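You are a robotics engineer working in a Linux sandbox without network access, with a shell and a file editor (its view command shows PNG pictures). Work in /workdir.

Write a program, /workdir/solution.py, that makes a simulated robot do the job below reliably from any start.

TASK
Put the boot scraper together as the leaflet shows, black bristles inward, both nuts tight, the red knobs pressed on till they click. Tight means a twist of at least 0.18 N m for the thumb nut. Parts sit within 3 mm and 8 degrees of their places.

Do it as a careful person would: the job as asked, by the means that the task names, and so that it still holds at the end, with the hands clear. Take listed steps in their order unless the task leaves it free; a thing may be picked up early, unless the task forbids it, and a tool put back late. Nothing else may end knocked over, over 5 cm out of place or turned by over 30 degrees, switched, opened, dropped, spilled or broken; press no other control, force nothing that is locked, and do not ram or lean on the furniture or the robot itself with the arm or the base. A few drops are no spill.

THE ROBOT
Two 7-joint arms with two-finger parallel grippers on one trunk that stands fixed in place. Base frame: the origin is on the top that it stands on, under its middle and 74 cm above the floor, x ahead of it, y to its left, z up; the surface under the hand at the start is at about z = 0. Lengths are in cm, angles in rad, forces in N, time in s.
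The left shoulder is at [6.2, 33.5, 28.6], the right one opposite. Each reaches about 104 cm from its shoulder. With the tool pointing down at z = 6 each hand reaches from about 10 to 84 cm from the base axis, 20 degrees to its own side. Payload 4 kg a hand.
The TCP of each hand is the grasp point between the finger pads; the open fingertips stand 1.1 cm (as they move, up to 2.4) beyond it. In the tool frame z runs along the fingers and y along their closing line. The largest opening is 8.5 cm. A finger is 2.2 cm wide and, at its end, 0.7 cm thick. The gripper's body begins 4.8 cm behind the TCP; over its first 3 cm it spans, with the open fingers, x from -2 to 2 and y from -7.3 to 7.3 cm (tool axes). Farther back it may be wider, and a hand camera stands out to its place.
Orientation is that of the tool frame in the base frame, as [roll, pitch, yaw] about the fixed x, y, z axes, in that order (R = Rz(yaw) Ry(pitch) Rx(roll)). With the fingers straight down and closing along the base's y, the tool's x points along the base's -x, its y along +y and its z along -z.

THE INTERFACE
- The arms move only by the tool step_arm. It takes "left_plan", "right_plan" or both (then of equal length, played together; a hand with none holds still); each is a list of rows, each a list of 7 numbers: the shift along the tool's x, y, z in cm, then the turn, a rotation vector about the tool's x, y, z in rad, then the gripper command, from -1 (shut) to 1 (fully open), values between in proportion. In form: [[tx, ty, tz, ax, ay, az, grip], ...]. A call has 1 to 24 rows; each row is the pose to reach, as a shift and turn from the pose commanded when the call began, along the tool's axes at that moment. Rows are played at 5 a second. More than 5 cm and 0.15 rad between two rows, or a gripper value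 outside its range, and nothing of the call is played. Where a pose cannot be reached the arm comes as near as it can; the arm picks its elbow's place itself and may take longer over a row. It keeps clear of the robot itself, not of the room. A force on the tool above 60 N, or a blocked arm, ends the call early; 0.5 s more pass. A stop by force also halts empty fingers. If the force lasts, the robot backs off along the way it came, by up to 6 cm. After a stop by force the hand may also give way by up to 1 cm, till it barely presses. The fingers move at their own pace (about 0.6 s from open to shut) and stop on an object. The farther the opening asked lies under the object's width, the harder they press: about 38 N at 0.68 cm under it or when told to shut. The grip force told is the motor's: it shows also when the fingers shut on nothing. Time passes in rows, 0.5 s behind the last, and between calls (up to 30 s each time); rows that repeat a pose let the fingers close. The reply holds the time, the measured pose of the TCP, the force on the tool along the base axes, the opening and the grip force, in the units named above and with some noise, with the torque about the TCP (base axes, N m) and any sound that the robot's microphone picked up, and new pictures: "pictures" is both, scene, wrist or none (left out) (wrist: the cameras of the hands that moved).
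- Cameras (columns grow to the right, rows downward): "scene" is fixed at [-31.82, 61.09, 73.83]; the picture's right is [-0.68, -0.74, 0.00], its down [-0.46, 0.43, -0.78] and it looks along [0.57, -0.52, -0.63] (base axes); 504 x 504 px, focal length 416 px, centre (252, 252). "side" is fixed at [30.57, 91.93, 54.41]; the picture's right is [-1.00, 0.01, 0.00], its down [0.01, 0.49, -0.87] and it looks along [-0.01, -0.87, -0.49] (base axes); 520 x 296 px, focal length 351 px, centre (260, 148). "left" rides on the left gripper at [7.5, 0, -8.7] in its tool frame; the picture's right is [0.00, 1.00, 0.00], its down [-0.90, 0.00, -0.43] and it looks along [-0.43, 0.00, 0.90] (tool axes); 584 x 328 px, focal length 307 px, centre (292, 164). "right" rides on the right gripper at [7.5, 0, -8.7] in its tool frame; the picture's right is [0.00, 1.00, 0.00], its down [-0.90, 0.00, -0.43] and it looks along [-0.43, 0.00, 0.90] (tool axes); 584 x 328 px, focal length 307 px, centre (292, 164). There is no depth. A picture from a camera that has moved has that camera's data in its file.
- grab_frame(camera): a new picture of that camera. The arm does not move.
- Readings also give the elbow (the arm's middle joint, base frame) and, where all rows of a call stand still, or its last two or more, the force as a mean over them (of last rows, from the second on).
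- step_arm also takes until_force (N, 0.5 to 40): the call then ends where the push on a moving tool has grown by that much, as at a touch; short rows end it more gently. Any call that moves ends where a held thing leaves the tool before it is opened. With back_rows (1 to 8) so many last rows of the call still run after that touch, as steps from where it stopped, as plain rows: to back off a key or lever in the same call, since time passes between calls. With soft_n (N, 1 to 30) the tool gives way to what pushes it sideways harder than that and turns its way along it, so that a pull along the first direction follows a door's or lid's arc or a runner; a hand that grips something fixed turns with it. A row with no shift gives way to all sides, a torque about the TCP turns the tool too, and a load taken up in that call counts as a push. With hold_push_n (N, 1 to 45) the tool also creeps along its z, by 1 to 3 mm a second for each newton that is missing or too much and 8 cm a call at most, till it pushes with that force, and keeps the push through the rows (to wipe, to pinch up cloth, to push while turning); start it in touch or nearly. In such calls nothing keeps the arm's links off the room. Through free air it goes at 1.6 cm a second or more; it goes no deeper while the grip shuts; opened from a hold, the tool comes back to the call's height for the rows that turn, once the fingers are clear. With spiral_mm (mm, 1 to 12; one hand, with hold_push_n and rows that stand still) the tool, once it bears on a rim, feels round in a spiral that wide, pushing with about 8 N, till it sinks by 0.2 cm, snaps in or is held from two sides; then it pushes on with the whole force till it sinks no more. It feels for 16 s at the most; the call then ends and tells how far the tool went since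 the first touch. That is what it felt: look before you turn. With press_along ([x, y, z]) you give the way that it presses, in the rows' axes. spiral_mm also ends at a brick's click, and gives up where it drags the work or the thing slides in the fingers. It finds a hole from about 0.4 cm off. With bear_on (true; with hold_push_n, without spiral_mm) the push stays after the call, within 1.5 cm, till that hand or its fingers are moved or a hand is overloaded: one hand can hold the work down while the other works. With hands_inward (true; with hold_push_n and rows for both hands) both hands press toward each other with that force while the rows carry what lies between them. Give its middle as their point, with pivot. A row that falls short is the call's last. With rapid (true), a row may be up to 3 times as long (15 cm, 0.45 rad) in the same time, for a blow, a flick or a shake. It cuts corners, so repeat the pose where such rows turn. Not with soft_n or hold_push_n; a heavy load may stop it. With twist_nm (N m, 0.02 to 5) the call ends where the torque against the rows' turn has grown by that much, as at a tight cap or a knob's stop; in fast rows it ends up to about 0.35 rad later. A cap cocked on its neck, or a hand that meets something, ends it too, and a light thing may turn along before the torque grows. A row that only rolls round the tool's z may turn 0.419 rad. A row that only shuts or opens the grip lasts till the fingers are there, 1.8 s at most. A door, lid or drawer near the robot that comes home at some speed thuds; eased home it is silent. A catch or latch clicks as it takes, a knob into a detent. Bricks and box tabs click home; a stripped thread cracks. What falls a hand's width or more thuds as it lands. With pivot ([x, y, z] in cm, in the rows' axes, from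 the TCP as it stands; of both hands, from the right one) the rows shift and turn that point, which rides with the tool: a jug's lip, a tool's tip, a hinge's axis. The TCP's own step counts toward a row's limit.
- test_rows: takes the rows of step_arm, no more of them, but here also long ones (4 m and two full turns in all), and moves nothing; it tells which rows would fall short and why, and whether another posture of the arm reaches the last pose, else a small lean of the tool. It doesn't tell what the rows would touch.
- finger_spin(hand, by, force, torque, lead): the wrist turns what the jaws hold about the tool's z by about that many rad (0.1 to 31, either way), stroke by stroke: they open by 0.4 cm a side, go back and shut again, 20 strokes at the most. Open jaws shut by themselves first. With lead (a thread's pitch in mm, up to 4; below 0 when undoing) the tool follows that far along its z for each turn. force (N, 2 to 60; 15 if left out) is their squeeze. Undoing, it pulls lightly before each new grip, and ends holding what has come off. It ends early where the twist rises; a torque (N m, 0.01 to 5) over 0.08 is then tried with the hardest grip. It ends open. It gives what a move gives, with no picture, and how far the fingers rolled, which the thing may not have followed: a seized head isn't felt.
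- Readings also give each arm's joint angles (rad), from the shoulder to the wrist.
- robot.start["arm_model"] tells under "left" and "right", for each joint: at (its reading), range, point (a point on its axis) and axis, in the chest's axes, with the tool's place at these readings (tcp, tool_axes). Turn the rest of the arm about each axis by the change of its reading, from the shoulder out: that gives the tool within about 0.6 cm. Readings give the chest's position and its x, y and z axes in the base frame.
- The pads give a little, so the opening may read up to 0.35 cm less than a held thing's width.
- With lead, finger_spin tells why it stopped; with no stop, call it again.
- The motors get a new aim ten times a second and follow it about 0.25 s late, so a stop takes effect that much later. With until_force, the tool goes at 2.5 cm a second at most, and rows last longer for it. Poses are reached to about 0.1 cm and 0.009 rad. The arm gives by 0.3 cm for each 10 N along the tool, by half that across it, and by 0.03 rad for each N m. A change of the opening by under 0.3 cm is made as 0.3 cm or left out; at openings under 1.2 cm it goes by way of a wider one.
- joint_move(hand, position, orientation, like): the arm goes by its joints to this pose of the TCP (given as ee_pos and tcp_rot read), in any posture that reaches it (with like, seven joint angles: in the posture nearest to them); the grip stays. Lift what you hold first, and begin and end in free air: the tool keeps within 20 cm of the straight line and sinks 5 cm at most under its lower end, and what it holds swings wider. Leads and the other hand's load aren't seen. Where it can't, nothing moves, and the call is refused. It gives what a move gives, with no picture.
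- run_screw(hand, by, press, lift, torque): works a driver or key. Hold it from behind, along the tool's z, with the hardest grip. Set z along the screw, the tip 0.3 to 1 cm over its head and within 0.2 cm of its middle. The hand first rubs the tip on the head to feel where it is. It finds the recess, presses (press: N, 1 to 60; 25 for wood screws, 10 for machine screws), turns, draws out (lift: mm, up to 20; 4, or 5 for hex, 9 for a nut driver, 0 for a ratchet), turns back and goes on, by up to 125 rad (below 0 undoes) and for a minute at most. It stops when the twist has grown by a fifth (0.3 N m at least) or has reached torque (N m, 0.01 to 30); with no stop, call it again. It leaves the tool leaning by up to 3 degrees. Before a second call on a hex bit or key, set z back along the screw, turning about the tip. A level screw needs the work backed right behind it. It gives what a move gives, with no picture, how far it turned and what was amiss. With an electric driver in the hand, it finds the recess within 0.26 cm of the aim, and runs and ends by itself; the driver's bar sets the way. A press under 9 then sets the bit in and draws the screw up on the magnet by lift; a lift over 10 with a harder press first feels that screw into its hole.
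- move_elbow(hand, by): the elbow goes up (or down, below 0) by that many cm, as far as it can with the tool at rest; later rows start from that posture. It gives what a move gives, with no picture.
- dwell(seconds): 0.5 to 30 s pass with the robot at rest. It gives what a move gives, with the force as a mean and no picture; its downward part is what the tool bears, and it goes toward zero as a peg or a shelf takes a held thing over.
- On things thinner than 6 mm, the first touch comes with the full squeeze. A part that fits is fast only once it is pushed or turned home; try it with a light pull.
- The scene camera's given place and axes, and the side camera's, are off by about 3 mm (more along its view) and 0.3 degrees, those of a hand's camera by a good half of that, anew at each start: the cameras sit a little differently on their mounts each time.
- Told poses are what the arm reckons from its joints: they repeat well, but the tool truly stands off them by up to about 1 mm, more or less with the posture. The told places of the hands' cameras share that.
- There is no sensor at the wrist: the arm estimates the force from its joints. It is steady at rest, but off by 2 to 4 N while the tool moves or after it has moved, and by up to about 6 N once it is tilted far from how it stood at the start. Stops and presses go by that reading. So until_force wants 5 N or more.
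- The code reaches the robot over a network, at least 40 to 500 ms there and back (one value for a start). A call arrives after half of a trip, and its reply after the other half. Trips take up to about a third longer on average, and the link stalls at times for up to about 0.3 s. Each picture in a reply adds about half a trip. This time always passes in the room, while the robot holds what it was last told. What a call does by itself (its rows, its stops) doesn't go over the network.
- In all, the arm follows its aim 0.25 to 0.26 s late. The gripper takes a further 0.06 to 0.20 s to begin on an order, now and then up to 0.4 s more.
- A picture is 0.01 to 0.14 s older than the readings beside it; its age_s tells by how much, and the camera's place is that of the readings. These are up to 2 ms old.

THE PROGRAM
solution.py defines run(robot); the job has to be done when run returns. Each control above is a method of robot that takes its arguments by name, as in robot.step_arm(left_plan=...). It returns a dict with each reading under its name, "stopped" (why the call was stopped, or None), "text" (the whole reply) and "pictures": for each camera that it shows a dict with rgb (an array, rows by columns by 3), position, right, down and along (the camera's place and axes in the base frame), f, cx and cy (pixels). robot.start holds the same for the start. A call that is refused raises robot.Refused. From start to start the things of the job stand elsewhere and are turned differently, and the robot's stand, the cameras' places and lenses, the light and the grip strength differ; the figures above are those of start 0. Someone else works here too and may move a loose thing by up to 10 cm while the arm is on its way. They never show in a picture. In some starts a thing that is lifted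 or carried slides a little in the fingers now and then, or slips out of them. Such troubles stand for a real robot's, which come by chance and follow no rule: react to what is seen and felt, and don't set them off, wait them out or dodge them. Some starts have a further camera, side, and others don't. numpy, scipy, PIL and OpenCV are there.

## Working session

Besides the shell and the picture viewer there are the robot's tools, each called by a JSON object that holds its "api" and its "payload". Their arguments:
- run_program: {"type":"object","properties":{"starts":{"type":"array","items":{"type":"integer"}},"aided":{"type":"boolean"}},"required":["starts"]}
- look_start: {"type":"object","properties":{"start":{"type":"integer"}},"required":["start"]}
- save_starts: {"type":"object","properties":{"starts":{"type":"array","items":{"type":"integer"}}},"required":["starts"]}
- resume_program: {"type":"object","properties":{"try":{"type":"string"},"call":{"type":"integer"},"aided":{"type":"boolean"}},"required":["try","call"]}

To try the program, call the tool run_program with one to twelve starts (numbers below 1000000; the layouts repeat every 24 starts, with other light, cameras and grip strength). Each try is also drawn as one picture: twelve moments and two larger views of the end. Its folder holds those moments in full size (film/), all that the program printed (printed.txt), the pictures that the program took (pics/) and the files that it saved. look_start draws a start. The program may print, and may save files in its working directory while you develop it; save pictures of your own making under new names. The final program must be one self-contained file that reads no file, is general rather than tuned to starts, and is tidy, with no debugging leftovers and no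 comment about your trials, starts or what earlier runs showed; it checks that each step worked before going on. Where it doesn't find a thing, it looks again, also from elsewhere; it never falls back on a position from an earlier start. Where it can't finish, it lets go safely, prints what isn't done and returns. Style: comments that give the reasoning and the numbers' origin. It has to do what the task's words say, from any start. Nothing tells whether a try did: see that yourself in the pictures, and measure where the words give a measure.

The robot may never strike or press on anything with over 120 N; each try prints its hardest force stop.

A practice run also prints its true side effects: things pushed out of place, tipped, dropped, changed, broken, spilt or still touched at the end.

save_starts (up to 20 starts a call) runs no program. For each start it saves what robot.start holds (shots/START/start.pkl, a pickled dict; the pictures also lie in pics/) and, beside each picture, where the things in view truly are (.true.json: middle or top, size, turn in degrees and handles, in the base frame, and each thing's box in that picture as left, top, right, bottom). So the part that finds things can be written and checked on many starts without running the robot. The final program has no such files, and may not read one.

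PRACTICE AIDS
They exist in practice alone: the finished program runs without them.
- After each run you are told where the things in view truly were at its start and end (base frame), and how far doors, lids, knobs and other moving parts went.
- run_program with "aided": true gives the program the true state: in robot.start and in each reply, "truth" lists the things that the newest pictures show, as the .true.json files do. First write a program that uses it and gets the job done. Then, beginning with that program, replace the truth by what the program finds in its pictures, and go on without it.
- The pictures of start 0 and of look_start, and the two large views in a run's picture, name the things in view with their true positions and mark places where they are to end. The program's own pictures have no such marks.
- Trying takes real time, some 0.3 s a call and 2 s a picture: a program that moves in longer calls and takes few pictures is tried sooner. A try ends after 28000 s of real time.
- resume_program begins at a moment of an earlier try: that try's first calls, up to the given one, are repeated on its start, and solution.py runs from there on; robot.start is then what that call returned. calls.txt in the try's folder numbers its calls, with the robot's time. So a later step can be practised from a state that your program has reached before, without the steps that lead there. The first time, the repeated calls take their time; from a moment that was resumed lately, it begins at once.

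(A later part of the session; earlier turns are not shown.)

```bash
cd /workdir; cat dev/src/50_vision.py dev/src/60_parts.py
```

```text
# --------------------------------------------------------------- pictures
# A pixel's colour is taken as (log r/g, log g/b, mean log), so that the camera's
# cast and exposure are an offset, which the table and the board in view reveal.
# Each paint is a mix of a few looks (lit, shaded, glaring), measured in pictures:
# share, mean colour, spread.
LOOKS = {
    TABLE: [(.8, (.01, .00, 4.95), (.03, .03, .25)), (.2, (.02, .02, 4.40), (.05, .06, .35))],
    PLANK: [(.75, (.17, .30, 5.05), (.035, .05, .2)), (.2, (.18, .33, 4.55), (.045, .07, .35)),
            (.05, (.08, .27, 5.30), (.07, .06, .15))],
    WOOD: [(.45, (.20, .33, 5.00), (.05, .07, .22)), (.5, (.30, .48, 4.30), (.06, .09, .35)),
           (.05, (.08, .28, 5.30), (.07, .07, .15))],
    GREEN: [(.6, (-.30, .26, 4.40), (.10, .08, .28)), (.2, (-.12, .12, 4.95), (.07, .06, .25)),
            (.2, (-.20, .40, 3.80), (.18, .10, .35))],
    RED: [(.5, (1.0, .17, 4.45), (.14, .10, .25)), (.25, (.90, .25, 3.95), (.15, .14, .22)),
          (.25, (.62, .10, 4.85), (.17, .10, .25))],
    BRASS: [(.45, (.27, 1.0, 4.55), (.06, .14, .40)), (.2, (.35, 1.12, 4.10), (.10, .26, .35)),
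            (.1, (.20, .66, 4.60), (.04, .10, .30)), (.15, (.08, .72, 5.35), (.10, .22, .20)),
            (.1, (.00, .06, 5.52), (.04, .10, .12))],
    STEEL: [(.7, (.01, .01, 5.20), (.04, .04, .35)), (.25, (.12, .18, 4.55), (.08, .12, .25)),
            (.05, (-.10, .15, 4.40), (.10, .10, .35))],
    BLACK: [(.7, (.04, .03, 3.50), (.06, .07, .42)), (.3, (.14, .22, 3.70), (.07, .12, .40))],
    BROWN: [(.85, (.44, .36, 3.50), (.11, .11, .35)), (.15, (.27, .25, 3.80), (.09, .12, .35))],
    HOLE: [(.6, (.30, .55, 3.40), (.12, .25, .50)), (.4, (1.25, .15, 3.25), (.22, .08, .33))],
    OTHER: [(.5, (.05, .08, 4.80), (.08, .12, .50)), (.5, (.20, .30, 4.20), (.40, .40, .80))],
    ROBOT: [(.6, (.04, .05, 3.60), (.07, .10, .45)), (.4, (.03, .03, 4.90), (.05, .07, .35))],
}
COLOUR_LOW, COLOUR_STEP, COLOUR_CELLS = np.array([-0.8, -0.4, 2.3]), np.array([0.025, 0.025, 0.1]), (88, 88, 36)
SURE = 3.0  # the most that one pixel may count, as a log likelihood ratio


@functools.lru_cache(None)
def colour_table():
    """The log likelihood of each paint (rows) for each cell of colour space."""
    axes = [low + step * np.arange(n) for low, step, n in zip(COLOUR_LOW, COLOUR_STEP, COLOUR_CELLS)]
    table = np.full((len(PAINTS),) + COLOUR_CELLS, 0.05)  # any paint may look like anything, rarely
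    for paint, looks in LOOKS.items():
        for share, means, spreads in looks:
            bells = [np.exp(-0.5 * ((x - m) / s) ** 2) / (2.507 * s) for x, m, s in zip(axes, means, spreads)]
            table[paint] += share * np.einsum('i,j,k->ijk', *bells)
    return np.log(table).reshape(len(PAINTS), -1).astype(np.float32)


def camera_mount(picture):
    """Where a hand's camera truly sits, seen from its told place.

    The open pads are in view at a known place. The side of each is a light strip
    between dark faces; the camera is where the strips' edges show the most contrast.
    """
    inner, outer, rear = 4.42, 4.97, -2.61
    edges = [((PAD_HALF, s * y, z), s * inward * Y) for s in SIGNS
             for y, inward in ((inner, 1), (outer, -1)) for z in np.linspace(rear + 0.2, 0.2, 12)]
    edges += [((PAD_HALF, s * y, rear), Z) for s in SIGNS for y in np.linspace(inner + 0.12, outer - 0.12, 8)]
    points, inward = map(np.array, zip(*edges))
    points = apply(inverse(CAMERA), np.r_[points + 0.03 * inward, points - 0.03 * inward])
    tone = cv2.GaussianBlur(np.log(np.asarray(picture['rgb'], np.float32).mean(-1) + 10), (0, 0), 0.8)
    best = np.zeros(3)
    for step, n in ((0.06, 12), (0.015, 5)):
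        places = best + step * np.mgrid[-n:n + 1, -n:n + 1, -n:n + 1].reshape(3, -1).T
        local = points - places[:, None]
        pixels = picture['f'] * local[..., :2] / local[..., 2:] + (picture['cx'] - 0.5, picture['cy'] - 0.5)
        light, dark = np.split(cv2.remap(tone, pixels.astype(np.float32), None, cv2.INTER_LINEAR), 2, 1)
        best = places[np.clip(light - dark, -0.3, 0.3).mean(1).argmax()]
    return shift(*best)


class View:
    """A picture with its camera, and with the depths and paints that the model expects in it."""

    def __init__(self, picture, surroundings, mount=np.eye(4)):
        self.told = shift(*picture['position'])
        self.told[:3, :3] = Rotation.from_matrix(
            np.column_stack([picture['right'], picture['down'], picture['along']])).as_matrix()
        self.pose = self.told @ mount
        self.focal, self.centre = picture['f'], np.array([picture['cx'], picture['cy']], float)
        rgb = np.asarray(picture['rgb'], np.float32) + 10  # 10 is about the noise in the dark
        self.size = np.array(rgb.shape[1::-1])
        self.tone = cv2.GaussianBlur(np.sqrt(rgb), (0, 0), 0.6)
        shape = tuple(self.size[::-1] // 2)
        self.backdrop = self.draw(surroundings, (np.full(shape, np.inf), np.full(shape, OTHER)))
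        # The robot's outline is only roughly known, so 4 px round it count as hidden.
        depth, paint = self.backdrop
        robot = ndimage.minimum_filter(np.where(paint == ROBOT, depth, np.inf), 5)
        paint[robot < depth], depth[robot < depth] = ROBOT, robot[robot < depth]

        red, green, blue = np.moveaxis(np.log(cv2.GaussianBlur(rgb, (0, 0), 0.8)), -1, 0)
        colours = np.stack([red - green, green - blue, (red + green + blue) / 3], -1)
        self.cells = self.colour_cells(colours - self.colour_cast(colours[1::2, 1::2]))

    def colour_cast(self, colours):
        """The picture's colour offset, from the pixels that should be table or board and look it."""
        offsets = np.concatenate([colours[self.backdrop[1] == paint] - LOOKS[paint][0][1]
                                  for paint in (TABLE, PLANK)])
        offsets = offsets[np.all(np.abs(offsets) < (0.15, 0.15, 0.7), 1)]
        return np.median(offsets, 0) if len(offsets) > 500 else np.zeros(3)

    @staticmethod
    def colour_cells(colours):
        index = np.moveaxis(np.rint((colours - COLOUR_LOW) / COLOUR_STEP).astype(int), -1, 0)
        return np.ravel_multi_index(tuple(index), COLOUR_CELLS, mode='clip').astype(np.int32)

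    @property
    def eye(self):
        return self.pose[:3, 3]

    def project(self, points):
        """Pixel (column, row) and depth of points."""
        local = (points - self.eye) @ self.pose[:3, :3]
        depth = np.maximum(local[..., 2], 1e-3)
        return self.centre + self.focal * local[..., :2] / depth[..., None], depth

    def rays(self, pixels):
        """Rays through pixels, so long that each advances the depth by one."""
        return (pixels - self.centre) / self.focal @ self.pose[:3, :2].T + self.pose[:3, 2]

    def shows(self, pixels, border=2):
        return np.all((pixels > border) & (pixels < self.size - border), -1)

    def faces(self, place):
        """Whether a thing at this place would be in the picture, at least in part."""
        return self.shows(self.project(place)[0], -20)

    def read(self, image, pixels):
        """Nearest values of a map of the picture, at any resolution."""
        size = np.array(image.shape[1::-1])
        index = np.clip(pixels * size / self.size, 0, size - 1).astype(int)
        return image[index[..., 1], index[..., 0]]

    def window(self, corners):
        """The picture's pixel box (low, high) that holds these corners' hull."""
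        pixels, depth = self.project(corners.reshape(-1, 3))
        if depth.max() < 1:
            return np.zeros(2), np.zeros(2)
        return np.clip(pixels.min(0), 0, self.size), np.clip(pixels.max(0), 0, self.size)

    def draw(self, shape, onto):
        """Half-size maps of depth and paint, with a shape drawn into them."""
        depth, paint = onto[0].copy(), onto[1].copy()
        for k, corners in enumerate(shape.corners()):
            low, high = self.window(corners)
            (left, top), (right, bottom) = (low / 2).astype(int), np.ceil(high / 2).astype(int)
            area = np.s_[top:bottom, left:right]
            if depth[area].size:
                pixels = 2.0 * np.moveaxis(np.mgrid[area][::-1], 0, -1) + 1
                enter = shape[k:k + 1].spans(self.eye, self.rays(pixels.reshape(-1, 2)))[0]
                enter = enter.reshape(pixels.shape[:2])
                nearer = (enter > 0) & (enter < depth[area])
                depth[area][nearer], paint[area][nearer] = enter[nearer], shape.paints[k]
        return depth, paint

    def odds(self, paint, rival, pixels):
        """How much better one paint explains these pixels than another does."""
        cells = self.read(self.cells, pixels)
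        return np.clip(colour_table()[paint, cells] - colour_table()[rival, cells], -SURE, SURE)


class Sight:
    """A view together with everything known in it but the thing that is looked for."""

    def __init__(self, view, others=Shape()):
        self.view = view
        self.depth, self.paint = view.draw(others, view.backdrop)

    def unhidden(self, pixels, depth):
        """Whether these points should show. Things touch what they lie on, hence the 0.7 cm."""
        slack = np.where(self.view.read(self.paint, pixels) == ROBOT, 0.0, 0.7)
        return self.view.shows(pixels) & (depth < self.view.read(self.depth, pixels) + slack)

    def odds(self, paint, pixels):
        """The odds for a paint against the one that is expected there."""
        return self.view.odds(paint, self.view.read(self.paint, pixels), pixels)

    def key_odds(self, paint, pixels):
        """The same, but also against the paints of all other parts."""
        rivals = {WOOD, RED, BRASS, BLACK, BROWN} - {paint}
        return np.min([self.odds(paint, pixels)] + [self.view.odds(paint, r, pixels) + 0.5 for r in rivals], 0)

    def cover(self, shape):
        """Pixels in which a shape would show, its paint in each, and the area that each stands for."""
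        low, high = self.view.window(shape.corners())
        step = max(1.0, np.sqrt(np.prod(high - low) / 4000))
        pixels = np.stack(np.meshgrid(*(np.arange(int(a) + 0.5, b, step) for a, b in zip(low, high))), -1)
        pixels = pixels.reshape(-1, 2)
        depth, paint = shape.cast(self.view.eye, self.view.rays(pixels))
        seen = self.unhidden(pixels, depth) & np.isfinite(depth)
        return pixels[seen], paint[seen], step ** 2


class Outline:
    """A shape's edges, to be matched to pictures. Smooth solids show only against other paints."""

    def __init__(self, shape, step, smooth=()):
        self.shape, self.step, self.smooth = shape, step, smooth
        self.samples = shape.edges(step)
        low, high = shape.bounds()
        self.middle = (low.min(0) + high.max(0)) / 2
        self.radius = length(high.max(0) - self.middle)

    def expected(self, pose, sight):
        """The edge samples that should show, as points, pixels, normals, lengths in px,
        and the paints before and beyond each."""
        view, shape = sight.view, self.shape.at(pose)
        flanks = self.shape.flanks(apply(inverse(pose), view.eye), self.step)
        points, directions, sizes, solids = map(np.concatenate, zip(self.samples, flanks))
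        points = apply(pose, points)
        pixels, depth = view.project(points)
        tangents = view.project(points + (directions * sizes[:, None]) @ pose[:3, :3].T)[0] - pixels
        keep = sight.unhidden(pixels, depth) & (length(tangents) > 0.5)
        keep[keep] = shape.cast(view.eye, view.rays(pixels[keep]))[0] > depth[keep] - 0.06
        points, pixels, tangents = points[keep], pixels[keep], tangents[keep]
        normals = unit(tangents[:, ::-1] * (1, -1))
        beside = np.concatenate([pixels - 1.2 * normals, pixels + 1.2 * normals])
        depth, paints = shape.cast(view.eye, view.rays(beside))
        paints = np.where(np.isfinite(depth), paints, view.read(sight.paint, beside)).reshape(2, -1)
        keep = (paints[0] != paints[1]) | ~np.isin(solids[keep], self.smooth)
        return points[keep], pixels[keep], normals[keep], length(tangents[keep]), paints[:, keep]

    def measure(self, pose, sight, reach):
        """Looks for each edge sample within a reach (cm) across itself.

        The edge is where the tone steps most and the two paints part best. Returned:
        the points, how their pixels move across the edge per cm, the offsets found (px),
        how distinct each is (0 to 1), the lengths (px) and the expected scatter (px).
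        """
        view = sight.view
        points, pixels, normals, sizes, paints = self.expected(pose, sight)
        if not len(points):
            return points, points, sizes, sizes, sizes, sizes
        depth = view.project(points)[1]
        scale = view.focal / depth
        width = np.clip(reach * scale, 1.5, 22)[:, None]
        steps = np.arange(-np.ceil(width.max()) - 1.5, np.ceil(width.max()) + 2, 0.5)
        lines = pixels[:, None] + steps[:, None] * normals[:, None]
        aside = normals[:, None, ::-1] * (1, -1) * np.clip(sizes / 3, 0.5, 2)[:, None, None]
        tone, odds = 0, 0
        for line in (lines - aside, lines, lines + aside):
            tone += cv2.remap(view.tone, (line - 0.5).astype(np.float32), None, cv2.INTER_LINEAR,
                              borderMode=cv2.BORDER_REPLICATE) / 3
            odds += view.odds(paints[0, :, None], paints[1, :, None], line) / 3
        slope = length(tone[:, 2:] - tone[:, :-2])
        parting = (np.cumsum(odds, 1) - odds / 2)[:, 1:-1] / (2 * SURE)
        steps = steps[1:-1]
        merit = 0.7 * parting + 2.0 * np.sqrt(slope) - 1.5 * (steps / width) ** 2
        merit[np.abs(steps) > width] = -np.inf
        # The steepest place within a pixel of the best one, to a fraction by a parabola.
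        rows, best = np.arange(len(points)), merit.argmax(1)
        best = np.where(np.abs(steps - steps[best, None]) <= 1, slope, -1).argmax(1).clip(1, len(steps) - 2)
        before, peak, after = (slope[rows, best + i] for i in (-1, 0, 1))
        offsets = steps[best] + np.clip(0.25 * (after - before) / np.maximum(2 * peak - before - after, 1e-3),
                                        -0.25, 0.25)
        distinct = np.clip((peak - 0.12) / 0.5, 0, 1) * (np.abs(offsets) < width[:, 0] + 0.6)
        # Bristles are ragged by 1.2 mm; other edges are as true as their bevels.
        ragged = np.isin(paints, (BLACK, BROWN)).any(0)
        scatter = 0.45 + np.where(ragged, 0.12, 0.012) * scale
        across = normals @ view.pose[:3, :2].T
        along = np.sum(normals * (pixels - view.centre), 1)[:, None] / view.focal * view.pose[:3, 2]
        return points, (across - along) * scale[:, None], offsets, distinct, sizes, scatter

    def fit(self, pose, sights, reaches, prior=None):
        """Moves the pose onto the edges seen, searching less widely each round.

        A prior is (pose, information matrix of a twist about the shape's middle).
        """
        for reach in reaches:
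            centre = apply(pose, self.middle)
            found = [self.measure(pose, sight, reach) for sight in sights]
            points, gains, offsets, distinct, sizes, scatter = map(np.concatenate, zip(*found))
            slopes = np.c_[gains, np.cross(points - centre, gains)]
            # Neighbouring pixels err alike, so 6 px of edge count as one reading.
            weights = distinct * np.minimum(sizes / 6, 1) / scatter ** 2
            tolerance = 1.5 * scatter + 0.3 * reach * length(gains)
            damping = np.diag(np.repeat([1, self.radius ** 2], 3)) / reach ** 2
            pull, information = np.zeros(6), np.zeros((6, 6))
            if prior is not None:
                information = prior[1]
                pull = information @ twist_between(pose, prior[0], centre)
            twist = np.zeros(6)
            for _ in range(4):
                robust = weights / (1 + ((offsets - slopes @ twist) / tolerance) ** 2) ** 2
                twist = np.linalg.solve(slopes.T * robust @ slopes + damping + information,
                                        slopes.T * robust @ offsets + pull)
            pose = twisted(pose, twist, centre)
        return pose

    def support(self, pose, sight):
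        """The length (px) of the edges that should show, and of those that do, in their place."""
        _, _, offsets, distinct, sizes, scatter = self.measure(pose, sight, 0.3)
        return sizes.sum(), np.sum(sizes * distinct * np.exp(-0.5 * (offsets / (1.5 * scatter)) ** 2))


def belief(pose, shifts, turns, axes=np.eye(3)):
    """A prior for Outline.fit, from standard deviations along and about three axes."""
    information = np.zeros((6, 6))
    information[:3, :3] = axes / np.square(shifts) @ axes.T
    information[3:, 3:] = axes / np.square(turns) @ axes.T
    return pose, information


# ------------------------------------------------------------------ parts

def spread_axes():
    """26 attitudes whose z axes cover the sphere, at most 28 degrees from any direction."""
    return [frame(z, X, (0, 0, 0)) for z in itertools.product((-1, 0, 1), repeat=3) if any(z)]


def mean_over(image, weights):
    """The weighted mean of each cell's surroundings."""
    return cv2.filter2D(image.astype(np.float32), -1, weights / np.abs(weights).sum(), borderType=cv2.BORDER_CONSTANT)


class Kind:
    """What is known of one kind of part, in its own frame."""

    def __init__(self, name, shape, key, count, twins, is_round=False, smooth=()):
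        self.name, self.shape, self.count, self.is_round = name, shape, count, is_round
        self.key = shape[key:key + 1]  # the solid whose paint tells the part from all else
        self.paint = shape.paints[key]
        self.twins = np.array(twins)   # the turns that leave it as it is
        self.outline = Outline(shape, 0.25 if is_round else 0.5, smooth)
        self.points = shape[shape.paints != HOLE].surface(0.6)
        rolls = [turn(Z, end) @ turn(X, roll) for end in circle(3 - len(twins)) for roll in circle(4)]
        self.attitudes = spread_axes() if is_round else rolls

    def middle(self, pose):
        return apply(pose, self.outline.middle)

    def nearest_twin(self, pose, other):
        """Of the poses that look like this one, the one that is turned most like another."""
        if self.is_round:
            return frame(pose[:3, 2], other[:3, 0], pose[:3, 3])
        twins = pose @ self.twins
        return twins[length(rotation_vector(inverse(other) @ twins)).argmin()]

    def apart(self, pose, other):
        """The distance and the angle between two poses of the part."""
        pose = self.nearest_twin(pose, other)
        return length(self.middle(pose) - self.middle(other)), length(rotation_vector(inverse(other) @ pose))

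    def evidence(self, pose, sight):
        """How much better a picture is explained with the part there than without.

        Colours count per 25 px of area and edges per 3 px of length. Of the edges
        that should show, a third are matched by chance. Holes count once more, against
        the paint round them: they are small, but they tell which way up a part is.
        """
        pixels, paint, area = sight.cover(self.shape.at(pose))
        expected, found = self.outline.support(pose, sight)
        holes = sight.view.odds(HOLE, self.shape.paints[0], pixels[paint == HOLE]).clip(-0.5)
        return (sight.odds(paint, pixels).sum() + 3 * holes.sum()) * area / 25 + (found - expected / 3) / 3

    def key_odds(self, pose, sight):
        """The odds for the key paint, per pixel that should have it."""
        pixels, paint, _ = sight.cover(self.shape.at(pose))
        return sight.key_odds(self.paint, pixels[paint == self.paint])

    def shows(self, pose, sights):
        """Whether the part is there, going by the share of its edges that show and by its
        key paint. Small parts, with their knurls and glare, show fewer edges."""
        expected, found = np.sum([self.outline.support(pose, sight) for sight in sights], 0)
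        odds = np.concatenate([self.key_odds(pose, sight) for sight in sights])
        return len(odds) > 40 and found / (expected + 20) + odds.mean() / 10 > (0.5 if self.is_round else 0.7)

    def is_gone(self, pose, sight):
        """Whether a picture that should show the key paint well shows next to none of it."""
        odds = self.key_odds(pose, sight)
        return len(odds) > 200 and np.percentile(odds, 85) < -1

    def rested(self, pose, supports):
        """The pose raised or lowered by the gap between the part and what is next to it."""
        return shift(0, 0, -supports.clearance(apply(pose, self.points))) @ pose

    def fit(self, pose, sights, supports, reaches, tilt=0.5):
        """Fits a part at rest, which touches its support and tilts by about so much more."""
        for reach in reaches:
            prior = belief(self.rested(pose, supports), (3, 3, 0.03 + reach / 8), (tilt, tilt, 0.5))
            pose = self.outline.fit(pose, sights, [reach], prior)
        return pose

    def identify(self, seed, sights, supports):
        """The pose near a seed that the pictures bear out best, and its lead in evidence
        over the best pose that lies another way up."""
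        def ranked(poses):
            return sorted(((sum(self.evidence(p, s) for s in sights), p) for p in poses), key=lambda r: -r[0])

        supports = supports.near(seed[:3, 3], 14)
        guesses = [self.rested(self.rested(seed @ attitude @ shift(*-self.key.poses[0, :3, 3]), supports), supports)
                   for attitude in self.attitudes]
        if self.is_round:
            results = ranked(self.fit(pose, sights, supports, (0.8, 0.5, 0.3)) for pose in guesses)
            guesses = []
            for _, pose in results:
                if all(self.apart(pose, other)[1] > 0.3 for other in guesses):
                    guesses.append(pose)
            results = ranked(self.fit(pose, sights, supports, (0.4, 0.3, 0.2, 0.15)) for pose in guesses[:5])
        else:
            # Held level, the fit can't be led astray by bristles. Then it is freed, from
            # there and from the tilts of a part that hangs over the board's edge.
            results = ranked(self.fit(pose, sights, supports, (1.5, 1.0, 0.6, 0.4), 0.001) for pose in guesses)
            results += ranked([self.fit(results[0][1], sights, supports, (0.3, 0.2, 0.15))])
            for tilt in (0.2, 0.12):
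                best = max(results, key=lambda result: result[0])[1]
                tilted = [twisted(best, np.r_[0, 0, 0, apply(turn(Z, a), best[:3, 0]) * tilt], self.middle(best))
                          for a in circle(4)]
                results += ranked(self.fit(self.rested(pose, supports), sights, supports,
                                           (4 * tilt, 0.4, 0.3, 0.2, 0.15)) for pose in tilted)
        evidence, best = max(results, key=lambda result: result[0])
        rivals = [e for e, pose in results if self.apart(pose, best)[1] > 0.6]
        return best, evidence - max(rivals + [0])

    def seeds(self, sights, ground, grid):
        """Places and headings at which the key paint shows, the likeliest first.

        The grid is a block of points (height, x, y), GRID_STEP apart along x and y.
        """
        points, total, seen = grid.reshape(-1, 3), 0, 0
        for sight in sights:
            pixels, depth = sight.view.project(points)
            shows = sight.unhidden(pixels, depth)
            total += shows * np.maximum(sight.key_odds(self.paint, pixels), -1.5)
            seen += shows
        odds = (total / (seen + 0.3)).reshape(grid.shape[:3])
        headings = circle(1 if self.is_round else 36)[:18]
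        cells = GRID_STEP * np.moveaxis(np.mgrid[-13:14, -13:14], 0, -1)
        merit = []
        for heading in headings:
            inside = self.key.halves[0, :2] - 0.3 - np.abs(cells @ turn(Z, heading)[:2, :2])
            kernel, border = np.clip(inside / GRID_STEP + 0.2, 0, 1).prod(-1), np.abs(inside.min(-1) + 2.5) < 0.8
            # A part's paint ends at its border, unlike that of the floor or of a shadow.
            merit.append([mean_over(layer, kernel) - np.maximum(mean_over(layer, border), 0) for layer in odds])
        merit = np.array(merit)
        while merit.max() > 0.1:
            heading, *cell = np.unravel_index(merit.argmax(), merit.shape)
            seed = shift(*grid[tuple(cell)]) @ turn(Z, headings[heading])
            seed[:3, :3] = ground[:3, :3] @ seed[:3, :3]
            yield seed
            near = np.abs(apply(inverse(seed), grid[0].reshape(-1, 3))[:, :2]) < self.key.halves[0, :2] + 1.2
            merit[:, :, near.all(1).reshape(grid.shape[1:3])] = 0


GRID_STEP = 0.8
SAME, HALF_Z, HALF_Y = np.eye(4), turn(Z, np.pi), turn(Y, np.pi)
SOLE = Kind('sole brush', SOLE_SHAPE, 2, 3, [SAME, HALF_Z])
BAR = Kind('clamp bar', BAR_SHAPE, 0, 2, [SAME])
NUT = Kind('thumb nut', NUT_SHAPE, 0, 2, [SAME], is_round=True)
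SIDE = Kind('side brush', SIDE_SHAPE, 1, 4, [SAME, HALF_Y])
KNOB = Kind('red knob', KNOB_SHAPE, 0, 2, [SAME], is_round=True, smooth=[1])
KINDS = SOLE, SIDE, BAR, KNOB, NUT
```

```bash
cd /workdir; cat dev/src/70_scene.py; cat dev/lib.py dev/fake.py
```

```text
# ------------------------------------------------------------------ scene

DEBUG=None
NEAR_BOARD, ALL_ROUND = ((-26, 23), (-51, 44)), ((-36, 30), (-60, 56))  # x and y spans to search
BASE_OUTLINE, BOARD_OUTLINE = Outline(BASE, 0.6), Outline(BASE + BOARD[:1], 1.5)


def upright_belief(pose, sideways, height):
    """The prior for the scraper's base, which stands flat on the table."""
    return belief(pose, (sideways, sideways, height), (0.003, 0.003, sideways / 15))


def find_base(views):
    """The scraper's frame from these views, or None."""
    sights = [Sight(view) for view in views]
    grid = np.moveaxis(np.mgrid[0:100, -80:80, PLATE_TOP:PLATE_TOP + 0.5], 0, -1)[:, :, 0]
    green = 0
    for sight in sights:
        pixels, depth = sight.view.project(grid)
        odds = np.minimum(sight.view.odds(GREEN, OTHER, pixels), sight.view.odds(GREEN, ROBOT, pixels))
        green += np.clip(odds, -1, 1) * sight.unhidden(pixels, depth)
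    # The plate is a green rectangle with a 4 cm border that isn't green.
    cells, results = np.moveaxis(np.mgrid[-23:24, -23:24], 0, -1), []
    for heading in circle(72)[:36]:
        out = (np.abs(cells @ turn(Z, heading)[:2, :2]) - (PLATE_X, PLATE_Y)).max(-1)
        merit = mean_over(green, np.select([out < 0, out < 4], [1.0, -0.5]))
        x, y, _ = grid.reshape(-1, 3)[merit.argmax()]
        results.append((merit.max(), shift(x, y, 0) @ turn(Z, heading)))
    base = max(results, key=lambda result: result[0])[1]
    base = BOARD_OUTLINE.fit(base, sights, (3, 2, 1.5, 1, 0.7), upright_belief(base, 4, 0.05))
    odds = np.concatenate([sight.odds(GREEN, sight.cover(BASE[:1].at(base))[0]) for sight in sights])
    if len(odds) < 300 or odds.mean() < 0:
        return None

    def leaflet_shows(pose):
        """The base looks the same both ways round. The leaflet is bright and full of
        print, and neither it nor the wall can be where the robot is."""
        if STATION.at(pose).clearance((MAST + COLUMNS).poses[:, :3, 3]) < 2:
            return -np.inf
        face, total = pose @ LEAFLET.poses[0], 0
        for sight in sights:
            grey = sight.view.tone.mean(-1)
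            detail = cv2.GaussianBlur(np.abs(grey - cv2.GaussianBlur(grey, (0, 0), 2)), (0, 0), 1)
            paper = (detail > 0.25) & (cv2.dilate(grey, np.ones((5, 5))) > np.percentile(grey, 75))
            pixels, depth = sight.view.project(apply(face, np.mgrid[-13:14, -19:20, 1.5:2].reshape(3, -1).T))
            shows = sight.unhidden(pixels, depth) & ((sight.view.eye - face[:3, 3]) @ face[:3, 2] > 0)
            total += np.sum((sight.view.read(paper, pixels) - 0.35) * shows)
        return total

    return max(base, base @ HALF_Z, key=leaflet_shows)


class Part:
    def __init__(self, kind, pose):
        self.kind, self.pose = kind, pose
        self.seat = None  # in the scraper's frame, once the part is on it

    @property
    def shape(self):
        return self.kind.shape.at(self.pose)

    @property
    def middle(self):
        return self.kind.middle(self.pose)


class Scene:
    """Where everything is, and the looking that keeps this true."""

    def __init__(self, body):
        self.body, self.parts = body, []
        for arm in body.arms:
            arm.mount = camera_mount(body.robot.start['pictures'][arm.side])
        self.base = self.first_sight_of_base()
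        for arm in body.arms:
            arm.rest = self.rest_posture(arm)

    def first_sight_of_base(self):
        """From the fixed cameras; if the arms hide it, they rise and the hands' cameras help."""
        pictures = dict(self.body.robot.start['pictures'])
        for _ in range(3):
            around = MAST + COLUMNS + union(arm.shape() for arm in self.body.arms) + box(TABLE, 70, 60, (-4, 0))
            base = find_base([View(picture, around) for picture in pictures.values()])
            if base is not None:
                return base
            for arm in self.body.arms:
                arm.slide(shift(-5, 0, 10) @ arm.tool)
            pictures = {name: self.body.robot.grab_frame(camera=name)['pictures'][name] for name in pictures}
        raise Setback("the scraper's base wasn't found")

    def rest_posture(self, arm):
        """The hand hangs 40 cm over the table, as far to its own side as the wall allows."""
        for bearing in np.arange(60, -61, -10) * DEG * np.sign(SHOULDERS[arm.side][1]):
            tool = shift(*SHOULDERS[arm.side][:2], 40) @ turn(Z, bearing) @ shift(32, 0, 0) @ turn(X, np.pi)
            options, costs = postures(arm.side, tool[None])
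            posture = options[0, costs[0].argmin()]
            if arm.clearance(posture[None], self.fixtures()) >= 3:
                return posture
        return arm.posture

    def fixtures(self):
        return (TABLE_TOP + BOARD + STATION).at(self.base) + MAST + COLUMNS

    def things(self, but=None):
        return BASE.at(self.base) + union(part.shape for part in self.parts if part is not but)

    def supports(self, but=None):
        return (TABLE_TOP + BOARD).at(self.base) + self.things(but)

    def obstacles(self, arm, but=None):
        """All that this arm must keep clear of, with the other arm at rest."""
        return self.fixtures() + self.things(but) + arm.other.shape(arm.other.rest)

    def loose(self, kind):
        return [part for part in self.parts if part.kind is kind and part.seat is None]

    def missing(self, kind):
        return kind.count - sum(part.kind is kind for part in self.parts)

    def park(self, arm):
        if not arm.is_resting:
            arm.travel(arm.rest, self.fixtures() + self.things() + arm.other.shape())

    def go(self, arm, posture, but=None):
        self.park(arm.other)
        arm.travel(posture, self.obstacles(arm, but))

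    def view(self, arm):
        """A new picture from this hand."""
        picture = self.body.robot.grab_frame(camera=arm.side)['pictures'][arm.side]
        return View(picture, self.fixtures() + arm.shape() + arm.other.shape(), arm.mount)

    def look_at(self, target, distance, slant, earlier=(), but=None):
        """Takes a picture of a place, from about this slant and away from the earlier eyes."""
        outward = np.array([Z] + [apply(turn(Z, bearing) @ turn(Y, tilt * DEG), Z)
                                  for tilt in (15, 30, 45) for bearing in circle(12)])
        # The target is put 6 degrees above the picture's middle, well clear of the fingers.
        cameras = np.array([frame(-out, X, target + distance * out) @ turn(Z, circle(12)) for out in outward])
        tools = cameras.reshape(-1, 4, 4) @ turn(X, -6 * DEG) @ inverse(CAMERA)
        around = np.r_[[target], target + 1.5 * apply(turn(Z, circle(6)), X)]
        blockers = self.fixtures() + self.things(but)
        hidden = [np.mean(blockers.cast(eye, around - eye)[0] < 0.9) for eye in target + distance * outward]
        wish = 4 * np.abs(angle_between(outward, Z) - slant) + 15 * np.array(hidden)
        for view in earlier:
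            wish += 12 * np.maximum(0.75 - angle_between(outward, view.eye - target), 0)
        wish = np.repeat(wish, 12) + 6 * np.maximum(angle_between(tools[:, :3, 2], -Z) - 0.5, 0)
        choices = []
        for arm in self.body.arms:
            options, costs = postures(arm.side, tools)
            costs = costs + effort(arm.posture, options) + wish[:, None] + arm.reluctance(target)
            choices += [(c.min(), arm, q[c.argmin()]) for q, c in zip(options, costs) if np.isfinite(c.min())]
        obstacles = {arm: self.obstacles(arm) for arm in self.body.arms}
        clear = ((arm, posture) for _, arm, posture in sorted(choices, key=lambda choice: choice[0])
                 if arm.clearance(posture[None], obstacles[arm]) >= 2.5)
        for arm, posture in itertools.islice(clear, 6):
            try:
                self.go(arm, posture)
                return self.view(arm)
            except NoWay:
                continue
        raise NoWay('no place to look from')

    def sights(self, views, place, but=None):
        """The views that show a place, with all that is known in them but one part."""
        others = self.things(but)
        return [Sight(view, others) for view in views if view.faces(place)]

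    def survey(self):
        """Finds all loose parts anew: along the board first, then round it till none is missing."""
        self.parts = [part for part in self.parts if part.seat is not None]
        rounds = [[(-4, y, 0.1) for y in (36, 18, 0, -20, -40)],
                  [(-20, -44, 0.4), (8, -30, 0.5), (-20, -20, 0.4)],
                  [(-20, 10, 0.4), (8, 24, 0.5), (-18, 36, 0.4)],
                  [(0, 0, 0.6), (-8, -30, 0.7), (-8, 28, 0.7)]]
        views = []
        for places in rounds:
            for x, y, slant in places:
                with contextlib.suppress(NoWay):
                    views.append(self.look_at(apply(self.base, (x, y, 2)), 42, slant))
            self.parts = [part for part in self.parts if part.seat is not None]
            others = self.things()[len(BASE):]
            self.base = BASE_OUTLINE.fit(self.base, [Sight(view, others) for view in views],
                                         (1.2, 0.8, 0.5, 0.3, 0.2), upright_belief(self.base, 2, 0.001))
            self.find_parts(views, NEAR_BOARD if places is rounds[0] else ALL_ROUND)
            if not any(self.missing(kind) for kind in KINDS):
                return

    def search(self, kind, views, area, ruled_out, but=None):
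        """The pose and lead of the likeliest part of a kind in an area, given as x and y
        spans in the scraper's frame, or None. Seeds that came to nothing are noted."""
        heights, xs, ys = np.mgrid[1:9:1.5, slice(*area[0], GRID_STEP), slice(*area[1], GRID_STEP)]
        grid, others = apply(self.base, np.stack([xs, ys, heights], -1)), self.things(but)
        sights = [Sight(view, others) for view in views]
        for seed in itertools.islice(kind.seeds(sights, self.base, grid), 10):
            showing = [sight for sight in sights if sight.view.faces(seed[:3, 3])]
            if showing and not any(np.allclose(seed, other) for other in ruled_out):
                pose, lead = kind.identify(seed, showing, self.supports(but))
                is_apart = (self.fixtures() + others).clearance(apply(pose, kind.points)) > -0.9
                if DEBUG: DEBUG(kind,pose,showing,is_apart)
                if is_apart and kind.shows(pose, showing):
                    return pose, lead
                ruled_out.append(seed)
        return None

    def find_parts(self, views, area):
        """Adds the missing parts that these views show."""
        for kind in KINDS:
            ruled_out = []
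            while self.missing(kind) and (found := self.search(kind, views, area, ruled_out)):
                self.parts.append(Part(kind, found[0]))

    def refresh(self, views, but=None):
        """Fits the loose parts again in these views, and tells whether all are still there."""
        for part in self.parts:
            sights = self.sights(views, part.middle, part) if part.seat is None and part is not but else []
            if any(part.kind.is_gone(part.pose, sight) for sight in sights):
                if DEBUG: print('gone',part.kind.name,[(len(o),o.mean()) for o in [part.kind.key_odds(part.pose,s) for s in sights] if len(o)])
                return False
            if sights:
                pose = part.kind.fit(part.pose, sights, self.supports(part), (0.4, 0.25), 0.03)
                if part.kind.shows(pose, sights):
                    part.pose = pose
        return True

    def examine(self, part):
        """Looks at a part closely, from two or more sides, till it is clear how it lies."""
        kind, views, found = part.kind, [], None
        x, y, _ = apply(inverse(self.base), part.middle)
        reach = kind.outline.radius + 4
        while len(views) < 5 and not (found and found[1] > 15):
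            views.append(self.look_at(part.middle, 21 if kind.is_round else 25, 0.5, views, part))
            if len(views) > 1:
                found = self.search(kind, views, ((x - reach, x + reach), (y - reach, y + reach)), [], part)
                part.pose = found[0] if found else part.pose
                if any(kind.is_gone(part.pose, sight) for sight in self.sights(views, part.middle, part)):
                    raise Setback("a %s isn't where it was" % kind.name)
        if not found or not self.refresh(views, part):
            raise Setback('something has been moved')
import glob,pickle,json,sys,types,numpy as np
from PIL import Image,ImageDraw
np.set_printoptions(precision=3,suppress=True,linewidth=200)
for _f in sorted(glob.glob('/workdir/dev/src/*.py')): exec(compile(open(_f).read(),_f,'exec'))
def start(s): return pickle.load(open(f'/workdir/shots/{s}/start.pkl','rb'))
def truths(s):
    T={}
    for f in sorted(glob.glob(f'/workdir/shots/{s}/pics/*.true.json')):
        for t in json.load(open(f))['things']: T[(t['name'],tuple(t['centre']))]=t
    return list(T.values())
def true_base(T):
    l=[t for t in T if 'leaflet' in t['name']][0]
    R=turn(Z,(l['yaw']+90)*DEG); c=np.array(l['centre'])-27.3*R[:3,0]
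    return shift(c[0],c[1],0)@R
TK={'sole brush':(SOLE_SHAPE,90,(0,0,2.2)),'clamp bar':(BAR_SHAPE,0,(0,.45,1.5)),'side brush':(SIDE_SHAPE,-90,(0,1.3,0)),'thumb nut':(NUT_SHAPE,0,(0,0,.8)),'red knob':(KNOB_SHAPE,0,(0,0,1.05))}
def true_pose(t):
    _,a,c=TK[t['name']]
    return shift(*t['centre'])@turn(Z,(t['yaw']+a)*DEG)@shift(*-np.array(c))
def tool_pose(d,h):
    T=shift(*d[h+'_ee_pos']); T[:3,:3]=Rotation.from_euler('xyz',d[h+'_tcp_rot']).as_matrix(); return T
def stack(ims,out,cols=1):
    rows=[ims[i:i+cols] for i in range(0,len(ims),cols)]
    W=max(sum(i.width for i in r) for r in rows); H=sum(max(i.height for i in r) for r in rows)
    M=Image.new('RGB',(W,H)); y=0
    for r in rows:
        x=0
        for i in r: M.paste(i,(x,y)); x+=i.width
        y+=max(i.height for i in r)
    M.save(out)
def outline(P,shape,s=2,crop=None):
    """picture with the shape's solid boundaries drawn"""
    H,W=P['rgb'].shape[:2]; crop=crop or (0,0,W,H)
    u,v=np.meshgrid((np.arange(crop[0]*s,crop[2]*s)+.5)/s,(np.arange(crop[1]*s,crop[3]*s)+.5)/s)
    rays=(np.array(P['along'])+((u-P['cx'])/P['f'])[...,None]*np.array(P['right'])+((v-P['cy'])/P['f'])[...,None]*np.array(P['down'])).reshape(-1,3)
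    best=np.full(len(rays),np.inf); idx=np.full(len(rays),-1)
    for k in range(len(shape)):
        e=shape[k:k+1].spans(np.array(P['position'],float),rays)[0][0]; e[e<0]=np.inf; m=e<best; best[m]=e[m]; idx[m]=k
    idx=idx.reshape(u.shape); e=np.zeros(u.shape,bool); e[1:]|=idx[1:]!=idx[:-1]; e[:,1:]|=idx[:,1:]!=idx[:,:-1]
    im=np.array(Image.fromarray(P['rgb']).crop(crop).resize(u.shape[::-1],Image.BICUBIC)); im[e]=(0,255,255)
    return Image.fromarray(im)
def load(f):
    P=pickle.load(open(f,'rb')); P['name']=f.split('runs/')[-1][:-4]; return P
def static(P,B=None):
    B=P['B'] if B is None else B
    return (TABLE_TOP+BOARD+STATION).at(B)+MAST+COLUMNS
def own(P): return fingers(min(8.5,P['read'][P['side']+'_finger_gap'])).at(tool_pose(P['read'],P['side']))
def show_fit(P,view,items,s=3,pad=14,crop=None):
    """items: (outline,pose,sight)"""
    I=Image.fromarray(P['rgb']).resize((584*s,328*s),Image.BICUBIC); d=ImageDraw.Draw(I); U=[]
    for o,pose,sight in items:
        pts,g,off,dis,sz,sc=o.measure(pose,sight,0.3); uv=view.project(pts)[0]; U.append(uv)
        for p,k,e in zip(uv*s,dis,np.abs(off)/sc): d.ellipse([p[0]-1,p[1]-1,p[0]+1,p[1]+1],fill=(0,255,255) if k>.3 and e<2 else (255,0,255))
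    if crop is None:
        u=np.concatenate(U) if U else np.zeros((0,2))
        crop=(*np.clip(u.min(0)-pad,0,[584,328]),*np.clip(u.max(0)+pad,0,[584,328])) if len(u) else (0,0,20,20)
    I=I.crop(tuple(int(c*s) for c in crop)); ImageDraw.Draw(I).text((1,1),P.get('name','')[9:],fill=(255,255,0)); return I
# kinematic stand-in for the robot, to catch errors offline
from lib import *
class Fake:
    class Refused(Exception): pass
    def __init__(s,n):
        s.start=start(n); s.start['truth']=truths(n); s.s=dict(s.start); s.calls=0
    def _set(s,h,T,q,dt):
        s.s=dict(s.s); s.s[h+'_ee_pos']=T[:3,3].tolist(); s.s[h+'_tcp_rot']=Rotation.from_matrix(T[:3,:3]).as_euler('xyz').tolist(); s.s[h+'_joint angles']=list(q); s.s['time']+=dt; s.s['stopped']=None; s.calls+=1
        return s.s
    def joint_move(s,hand,position,orientation,like):
        q=np.array(like); return s._set(hand,forward(hand,q)[2],q,effort(np.array(s.s[hand+'_joint angles']),q))
    def step_arm(s,left_plan=None,right_plan=None,**k):
        for h,p in(('left',left_plan),('right',right_plan)):
            if not p: continue
            assert len(p)<=24
            P=np.vstack([np.zeros(7),p]); assert length(np.diff(P[:,:3],axis=0)).max()<=5.001
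            T0=tool_pose(s.s,h); q=np.array(s.s[h+'_joint angles'])
            for r in p:
                T=T0@shift(*r[:3])@turn(r[3:6]); Q,c=postures(h,T[None]); c=c[0]+5*np.abs(Q[0]-q).max(1)
                if not np.isfinite(c.min()): print('   FAKE: out of reach')
                else: q=Q[0,c.argmin()]
            s._set(h,T,q,0.2*len(p)+0.6); s.s[h+'_finger_gap']=(p[-1][6]+1)/2*8.5
        return s.s
    def test_rows(s,**k): return {'text':'every row is in reach'}
    def grab_frame(s,camera): return {'pictures':{camera:{}}}
```

```bash
cd /workdir; cat dev/xlib.py; cat dev/e7.py dev/e8.py; ls runs | tail -30
```

```text
import numpy as np, json, pickle, time
from scipy.spatial.transform import Rotation as Rot
from PIL import Image
np.set_printoptions(precision=3,suppress=True,linewidth=200)
def rpy(r): return Rot.from_euler('xyz',r).as_matrix()
def torpy(R): return Rot.from_matrix(R).as_euler('xyz').tolist()
def rv(v): return Rot.from_rotvec(v).as_matrix()
def logR(R): return Rot.from_matrix(R).as_rotvec()
def Rz(a): return rv([0,0,a])
def Ry(a): return rv([0,a,0])
def Rx(a): return rv([a,0,0])
DOWN=np.diag([-1.,1,-1])
D=np.pi/180
CAMP=np.array([7.5,0,-8.7]); CAMR=np.array([[0,1,0],[-0.902,0,-0.432],[-0.432,0,0.902]]).T
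class X:
    def __init__(s,robot):
        s.r=robot; s.last=robot.start; s.g={'left':1.,'right':1.}; s.n=0
        for h in s.g: s.g[h]=float(np.clip(s.last[h+'_finger_gap']/8.5*2-1,-1,1))
        s.cmd={h:s.pose(h) for h in s.g}
    def pose(s,h): return np.array(s.last[h+'_ee_pos'],float),rpy(s.last[h+'_tcp_rot'])
    def F(s,h): return np.array(s.last[h+'_ft_force'])
    def show(s,h,tag=''):
        L=s.last
        print(tag,'t=%.1f'%L['time'],h,L[h+'_ee_pos'],L[h+'_tcp_rot'],'F',L[h+'_ft_force'],'M',L[h+'_moment'],'gap',L[h+'_finger_gap'],L[h+'_finger_force'],'stop',(L['stopped'] or '')[:60])
    def rows(s,h,p,R,g=None,step=4.0,turn=0.14,frm=None):
        p0,R0=frm or s.pose(h)
        d=R0.T@(np.array(p,float)-p0); w=logR(R0.T@R)
        n=max(1,int(np.ceil(max(np.linalg.norm(d)/step,np.linalg.norm(w)/turn))))
        return d,w,n
    def move(s,h,p,R=None,g=None,step=4.0,turn=0.14,hold=0,**kw):
        if g is not None: s.g[h]=g
        if R is None: R=s.pose(h)[1]
        while True:
            d,w,n=s.rows(h,p,R,g,step,turn)
            m=min(n,24-hold)
            rows=[[*(d*k/n),*(w*k/n),s.g[h]] for k in range(1,m+1)]
            if m==n: rows+=[rows[-1]]*hold
            s.last=s.r.step_arm(**{h+'_plan':[[float(x) for x in r] for r in rows]},**kw)
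            if m==n or s.last['stopped']: return s.last
    def grip(s,h,gap,n=4):
        s.g[h]=float(np.clip(gap/8.5*2-1,-1,1))
        s.last=s.r.step_arm(**{h+'_plan':[[0,0,0,0,0,0,s.g[h]]]*n}); return s.last
    def jmove(s,h,p,R,**kw):
        s.last=s.r.joint_move(hand=h,position=[float(x) for x in p],orientation=torpy(R),**kw); return s.last
    def snap(s,cam,name=None):
        r=s.r.grab_frame(camera=cam); P=r['pictures'][cam]
        s.n+=1; name=name or 'p%03d'%s.n
        pickle.dump({**P,'truth':r.get('truth'),'read':{k:v for k,v in s.last.items() if k not in('pictures','truth')}},open(name+'.pkl','wb'))
        Image.fromarray(P['rgb']).save(name+'.png')
        return P
    def camto(s,h,target,dist,R,**kw):
        # tool pose R with the hand camera's axis on target
        c=np.array(target,float)-R@CAMR[:,2]*dist
        return s.move(h,c-R@CAMP,R,**kw)
SG={'left':np.array([-1,1,1,1,1,1,1]),'right':np.array([1,1,-1,1,-1,1,-1])}
SH={'left':np.array([6,33,28.58]),'right':np.array([6,-33,28.58])}
LIM=np.array([3.054,2.199,3.054,2.53,3.054,2.042,3.054])
def zyz(M):
    b=np.arccos(np.clip(M[2,2],-1,1)); a=np.arctan2(M[1,2],M[0,2]); c=np.arctan2(M[2,1],-M[2,0])
    w=lambda t:(t+np.pi)%(2*np.pi)-np.pi
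    return [(a,b,c),(w(a+np.pi),-b,w(c+np.pi))]
def ik(h,p,R):
    L1,L2,L3=42.08,31.43,30.95
    v=np.array(p)-R[:,2]*L3-SH[h]; d=np.linalg.norm(v); u=v/d
    c=(d*d+L1*L1-L2*L2)/(2*d*L1)
    if abs(c)>1: return None
    up=np.array([0,0,1.])-u*u[2]; up/=np.linalg.norm(up); best=None
    for psi in np.arange(-1,1.01,0.1):
        z=u*c+np.sqrt(1-c*c)*(rv(u*psi)@up); f=(v-z*L1)/L2; y=np.cross(z,f); q4=np.arcsin(min(1,np.linalg.norm(y))); q4=np.arccos(z@f); y/=np.linalg.norm(y)
        A=np.stack([np.cross(y,z),y,z],1)
        for a in zyz(A):
            for b in zyz((A@Ry(q4)).T@R@np.diag([-1,-1,1])):
                q=np.array([*a,q4,*b])*SG[h]
                cost=psi**2+np.sum(np.maximum(0,np.abs(q)-LIM+0.6)[[0,1,2,4,5,6]]**2)*4+0.3*abs(q[2])+0.3*abs(q[4])
                if np.all(np.abs(q)<LIM) and(best is None or cost<best[0]): best=(cost,q)
def tip(g): return 1.08+.95*(np.sqrt(5.715**2-(g/2-.49)**2)-4.3)
def T(yaw,pitch=0): return Rz(yaw*D)@Ry(pitch*D)@DOWN
def goto(x,h,p,R,z=28):
    p0,_=x.pose(h)
    if p0[2]<z-1: x.move(h,[p0[0],p0[1],z])
    q=ik(h,[p[0],p[1],z],R); print('ik',q)
    x.jmove(h,[p[0],p[1],z],R,like=[float(a) for a in q]); print(' got',x.last[h+'_joint angles'],x.last['stopped'],x.last['time'])
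    x.move(h,p,R)
def fine(x,h,p,R,n=2):
    for i in range(n):
        x.move(h,p,R,hold=1); a,b=x.pose(h); print('  fine err',a-p,logR(b@R.T))
def down(x,h,d,f=6,step=0.3,**kw):
    p,R=x.pose(h); x.move(h,p-[0,0,d],R,step=step,until_force=f,**kw); x.show(h,' down')
def extra(x):
    print('   TEXT',[l for l in x.last['text'].split('\n') if not l.startswith(('left_','right_','chest','time')) and 'joints allow' not in l])
def things(x,name):
    print('   truth',[(t['centre'],t['yaw'],t['tilt']) for t in x.last.get('truth',[]) if t['name']==name])
def run(robot):
    x=X(robot); B=np.array([34,1,0.]); h='left'; x.g[h]=-1
    def at(tp,R,g): return np.array(tp,float)-R[:,2]*tip(g)
    def st(rows,**kw): x.last=robot.step_arm(left_plan=[[float(a) for a in r] for r in rows],**kw); return x.last
    def look(n):
        st([[0,0,0,0,0,0,x.g[h]]],pictures='wrist'); things(x,n)
    R=T(180); q=at(B+[8.4,0,3.7+0.65],R,2.6)
    st([[0,0,0,0,0,0,-1]]*8,hold_push_n=8); extra(x); x.show(h); print('   above seat',x.pose(h)[0]-q); look('thumb nut')
    p=x.pose(h)[0]
    st([[0,0,0,0,0,a,-1] for a in (.25,.5)],hold_push_n=6); x.show(h);
    G=lambda w:w/8.5*2-1
    for i in range(45):
        x.g[h]=G(3.0); st([[0,0,0,0,0,0,G(3.0)]]); 
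        x.move(h,[p[0],p[1],q[2]+0.1],T(180+28),turn=0.14); m0=x.last['left_moment'][2]
        st([[0,0,0,0,0,0,-1]]); m1=x.last['left_moment'][2]; gf=x.last['left_finger_force']; x.g[h]=-1
        y0=x.last['left_tcp_rot'][2]
        st([[0,0,0,0,0,a,-1] for a in np.linspace(0,0.98,7)[1:]],twist_nm=0.3)
        L=x.last; print(i,'t',L['time'],'Mz',m0,m1,L['left_moment'][2],'F',L['left_ft_force'],'turned %.2f'%(y0-L['left_tcp_rot'][2]),gf,L['left_finger_gap'],L['stopped'] and L['stopped'][:90])
        stop=L['stopped']
        if i%4==0 or stop: look('thumb nut')
        if stop:
            x.last=robot.dwell(seconds=1); x.show(h,'dwell'); things(x,'clamp bar')
            for k in range(8):
                st([[0,0,0,0,0,0.03,-1],[0,0,0,0,0,0.06,-1],[0,0,0,0,0,0.06,-1],[0,0,0,0,0,0.06,-1]],pictures='wrist'); x.show(h,'more'); things(x,'thumb nut'); extra(x)
            x.grip(h,3.0,3); x.show(h,'open')
            break
def run(robot):
    x=X(robot); B=np.array([34,1,0.]); h='left'; x.g[h]=-1; t0=time.time(); s0=x.last['time']
    def at(tp,R,g): return np.array(tp,float)-R[:,2]*tip(g)
    def st(rows,**kw): x.last=robot.step_arm(left_plan=[[float(a) for a in r] for r in rows],**kw); return x.last
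    def look(n):
        st([[0,0,0,0,0,0,x.g[h]]],pictures='wrist'); things(x,n)
    p=x.pose(h)[0]; G=lambda w:w/8.5*2-1
    for sg,tw in [(1,.3),(1,.4),(1,.55),(1,.8),(-1,.15),(-1,.22),(-1,.3),(-1,.45),(1,.45)]:
        x.g[h]=G(3.0); st([[0,0,0,0,0,0,G(3.0)]]); x.move(h,p,T(180+20*sg))
        st([[0,0,0,0,0,0,-1]]); x.g[h]=-1; y0=x.last['left_tcp_rot'][2]; m1=x.last['left_moment'][2]
        st([[0,0,0,0,0,a*sg,-1] for a in np.linspace(0,0.7,13)[1:]],twist_nm=tw,pictures='wrist')
        L=x.last; print(sg,tw,'Mz',m1,L['left_moment'][2],'turned %.2f'%(y0-L['left_tcp_rot'][2]),L['left_finger_gap'],bool(L['stopped']),[t['yaw'] for t in L['truth'] if t['name']=='thumb nut'][:1]); extra(x) if 'sound' in L['text'] else 0
    x.grip(h,3.0,1); x.move(h,p,T(180))
    print('real',time.time()-t0,'sim',x.last['time']-s0)
    # side brush at (30.2,-22.5), bristles to -x, hole at x=31.5
    R=T(90); x.move(h,p+[0,0,20]); x.grip(h,7.0)
    p=at([30.2,-22.5+2.5,1.2+1.4],R,5.2)
    goto(x,h,p+[0,0,6],R,26); x.snap(h,'side_pre'); fine(x,h,p,R,1); x.grip(h,0,5); x.show(h,'grasp side')
    x.move(h,p+[0,0,17],R); x.snap(h,'side_lift')
    R2=Rz(-90*D)@R; q=B+[0,-12.2,7.4]+Rz(-90*D)@(p-[31.5,-22.5,1.2])
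    x.move(h,q+[0,0,10],R2); fine(x,h,q+[0.12,0.1,8.6],R2); x.snap(h,'side_over')
    down(x,h,9,8,0.4); print('   above seat',x.pose(h)[0]-q); x.snap(h,'side_touch')
    if x.pose(h)[0][2]-q[2]>0.5:
        st([[0,0,0,0,0,0,-1]]*3,hold_push_n=10,spiral_mm=4); extra(x); x.show(h); print('   above seat',x.pose(h)[0]-q)
    x.grip(h,6.2,2); x.move(h,x.pose(h)[0]+[0,0,12]); x.snap(h,'side_done'); look('side brush')
    # knob at (23.8,-33)
    R=T(150); x.grip(h,4.5)
    p=at([23.8,-33,1.2+0.5],R,2.6)
    goto(x,h,p+[0,0,6],R,24); x.snap(h,'knob_pre'); fine(x,h,p,R,1); x.grip(h,0,5); x.show(h,'grasp knob')
    x.move(h,p+[0,0,17],R); x.snap(h,'knob_lift')
    q=at(B+[0,12.2,14.3+0.5],R,2.6)
    x.move(h,q+[0,0,4],R); fine(x,h,q+[0.1,0.1,1.8],R); x.snap(h,'knob_over')
    down(x,h,2.2,7,0.2); print('   above seat',x.pose(h)[0]-q); extra(x); look('red knob')
    for f in (10,20,30,40):
        st([[0,0,0,0,0,0,-1]]*6,hold_push_n=f); extra(x); x.show(h); print('   above seat',x.pose(h)[0]-q); x.snap(h,'knob_%d'%f); look('red knob')
    x.grip(h,4,2); x.move(h,x.pose(h)[0]+[0,0,6]); x.snap(h,'knob_done'); look('red knob')
    print('real',time.time()-t0,'sim',x.last['time']-s0)
003_start2
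004_start22
005_start4
006_start4
007_start4
008_start4
009_start4
010_start4
011_start0
011_start14
011_start2
011_start22
012_start1
012_start14
012_start18
012_start22
012_start23
012_start5
012_start6
012_start7
```

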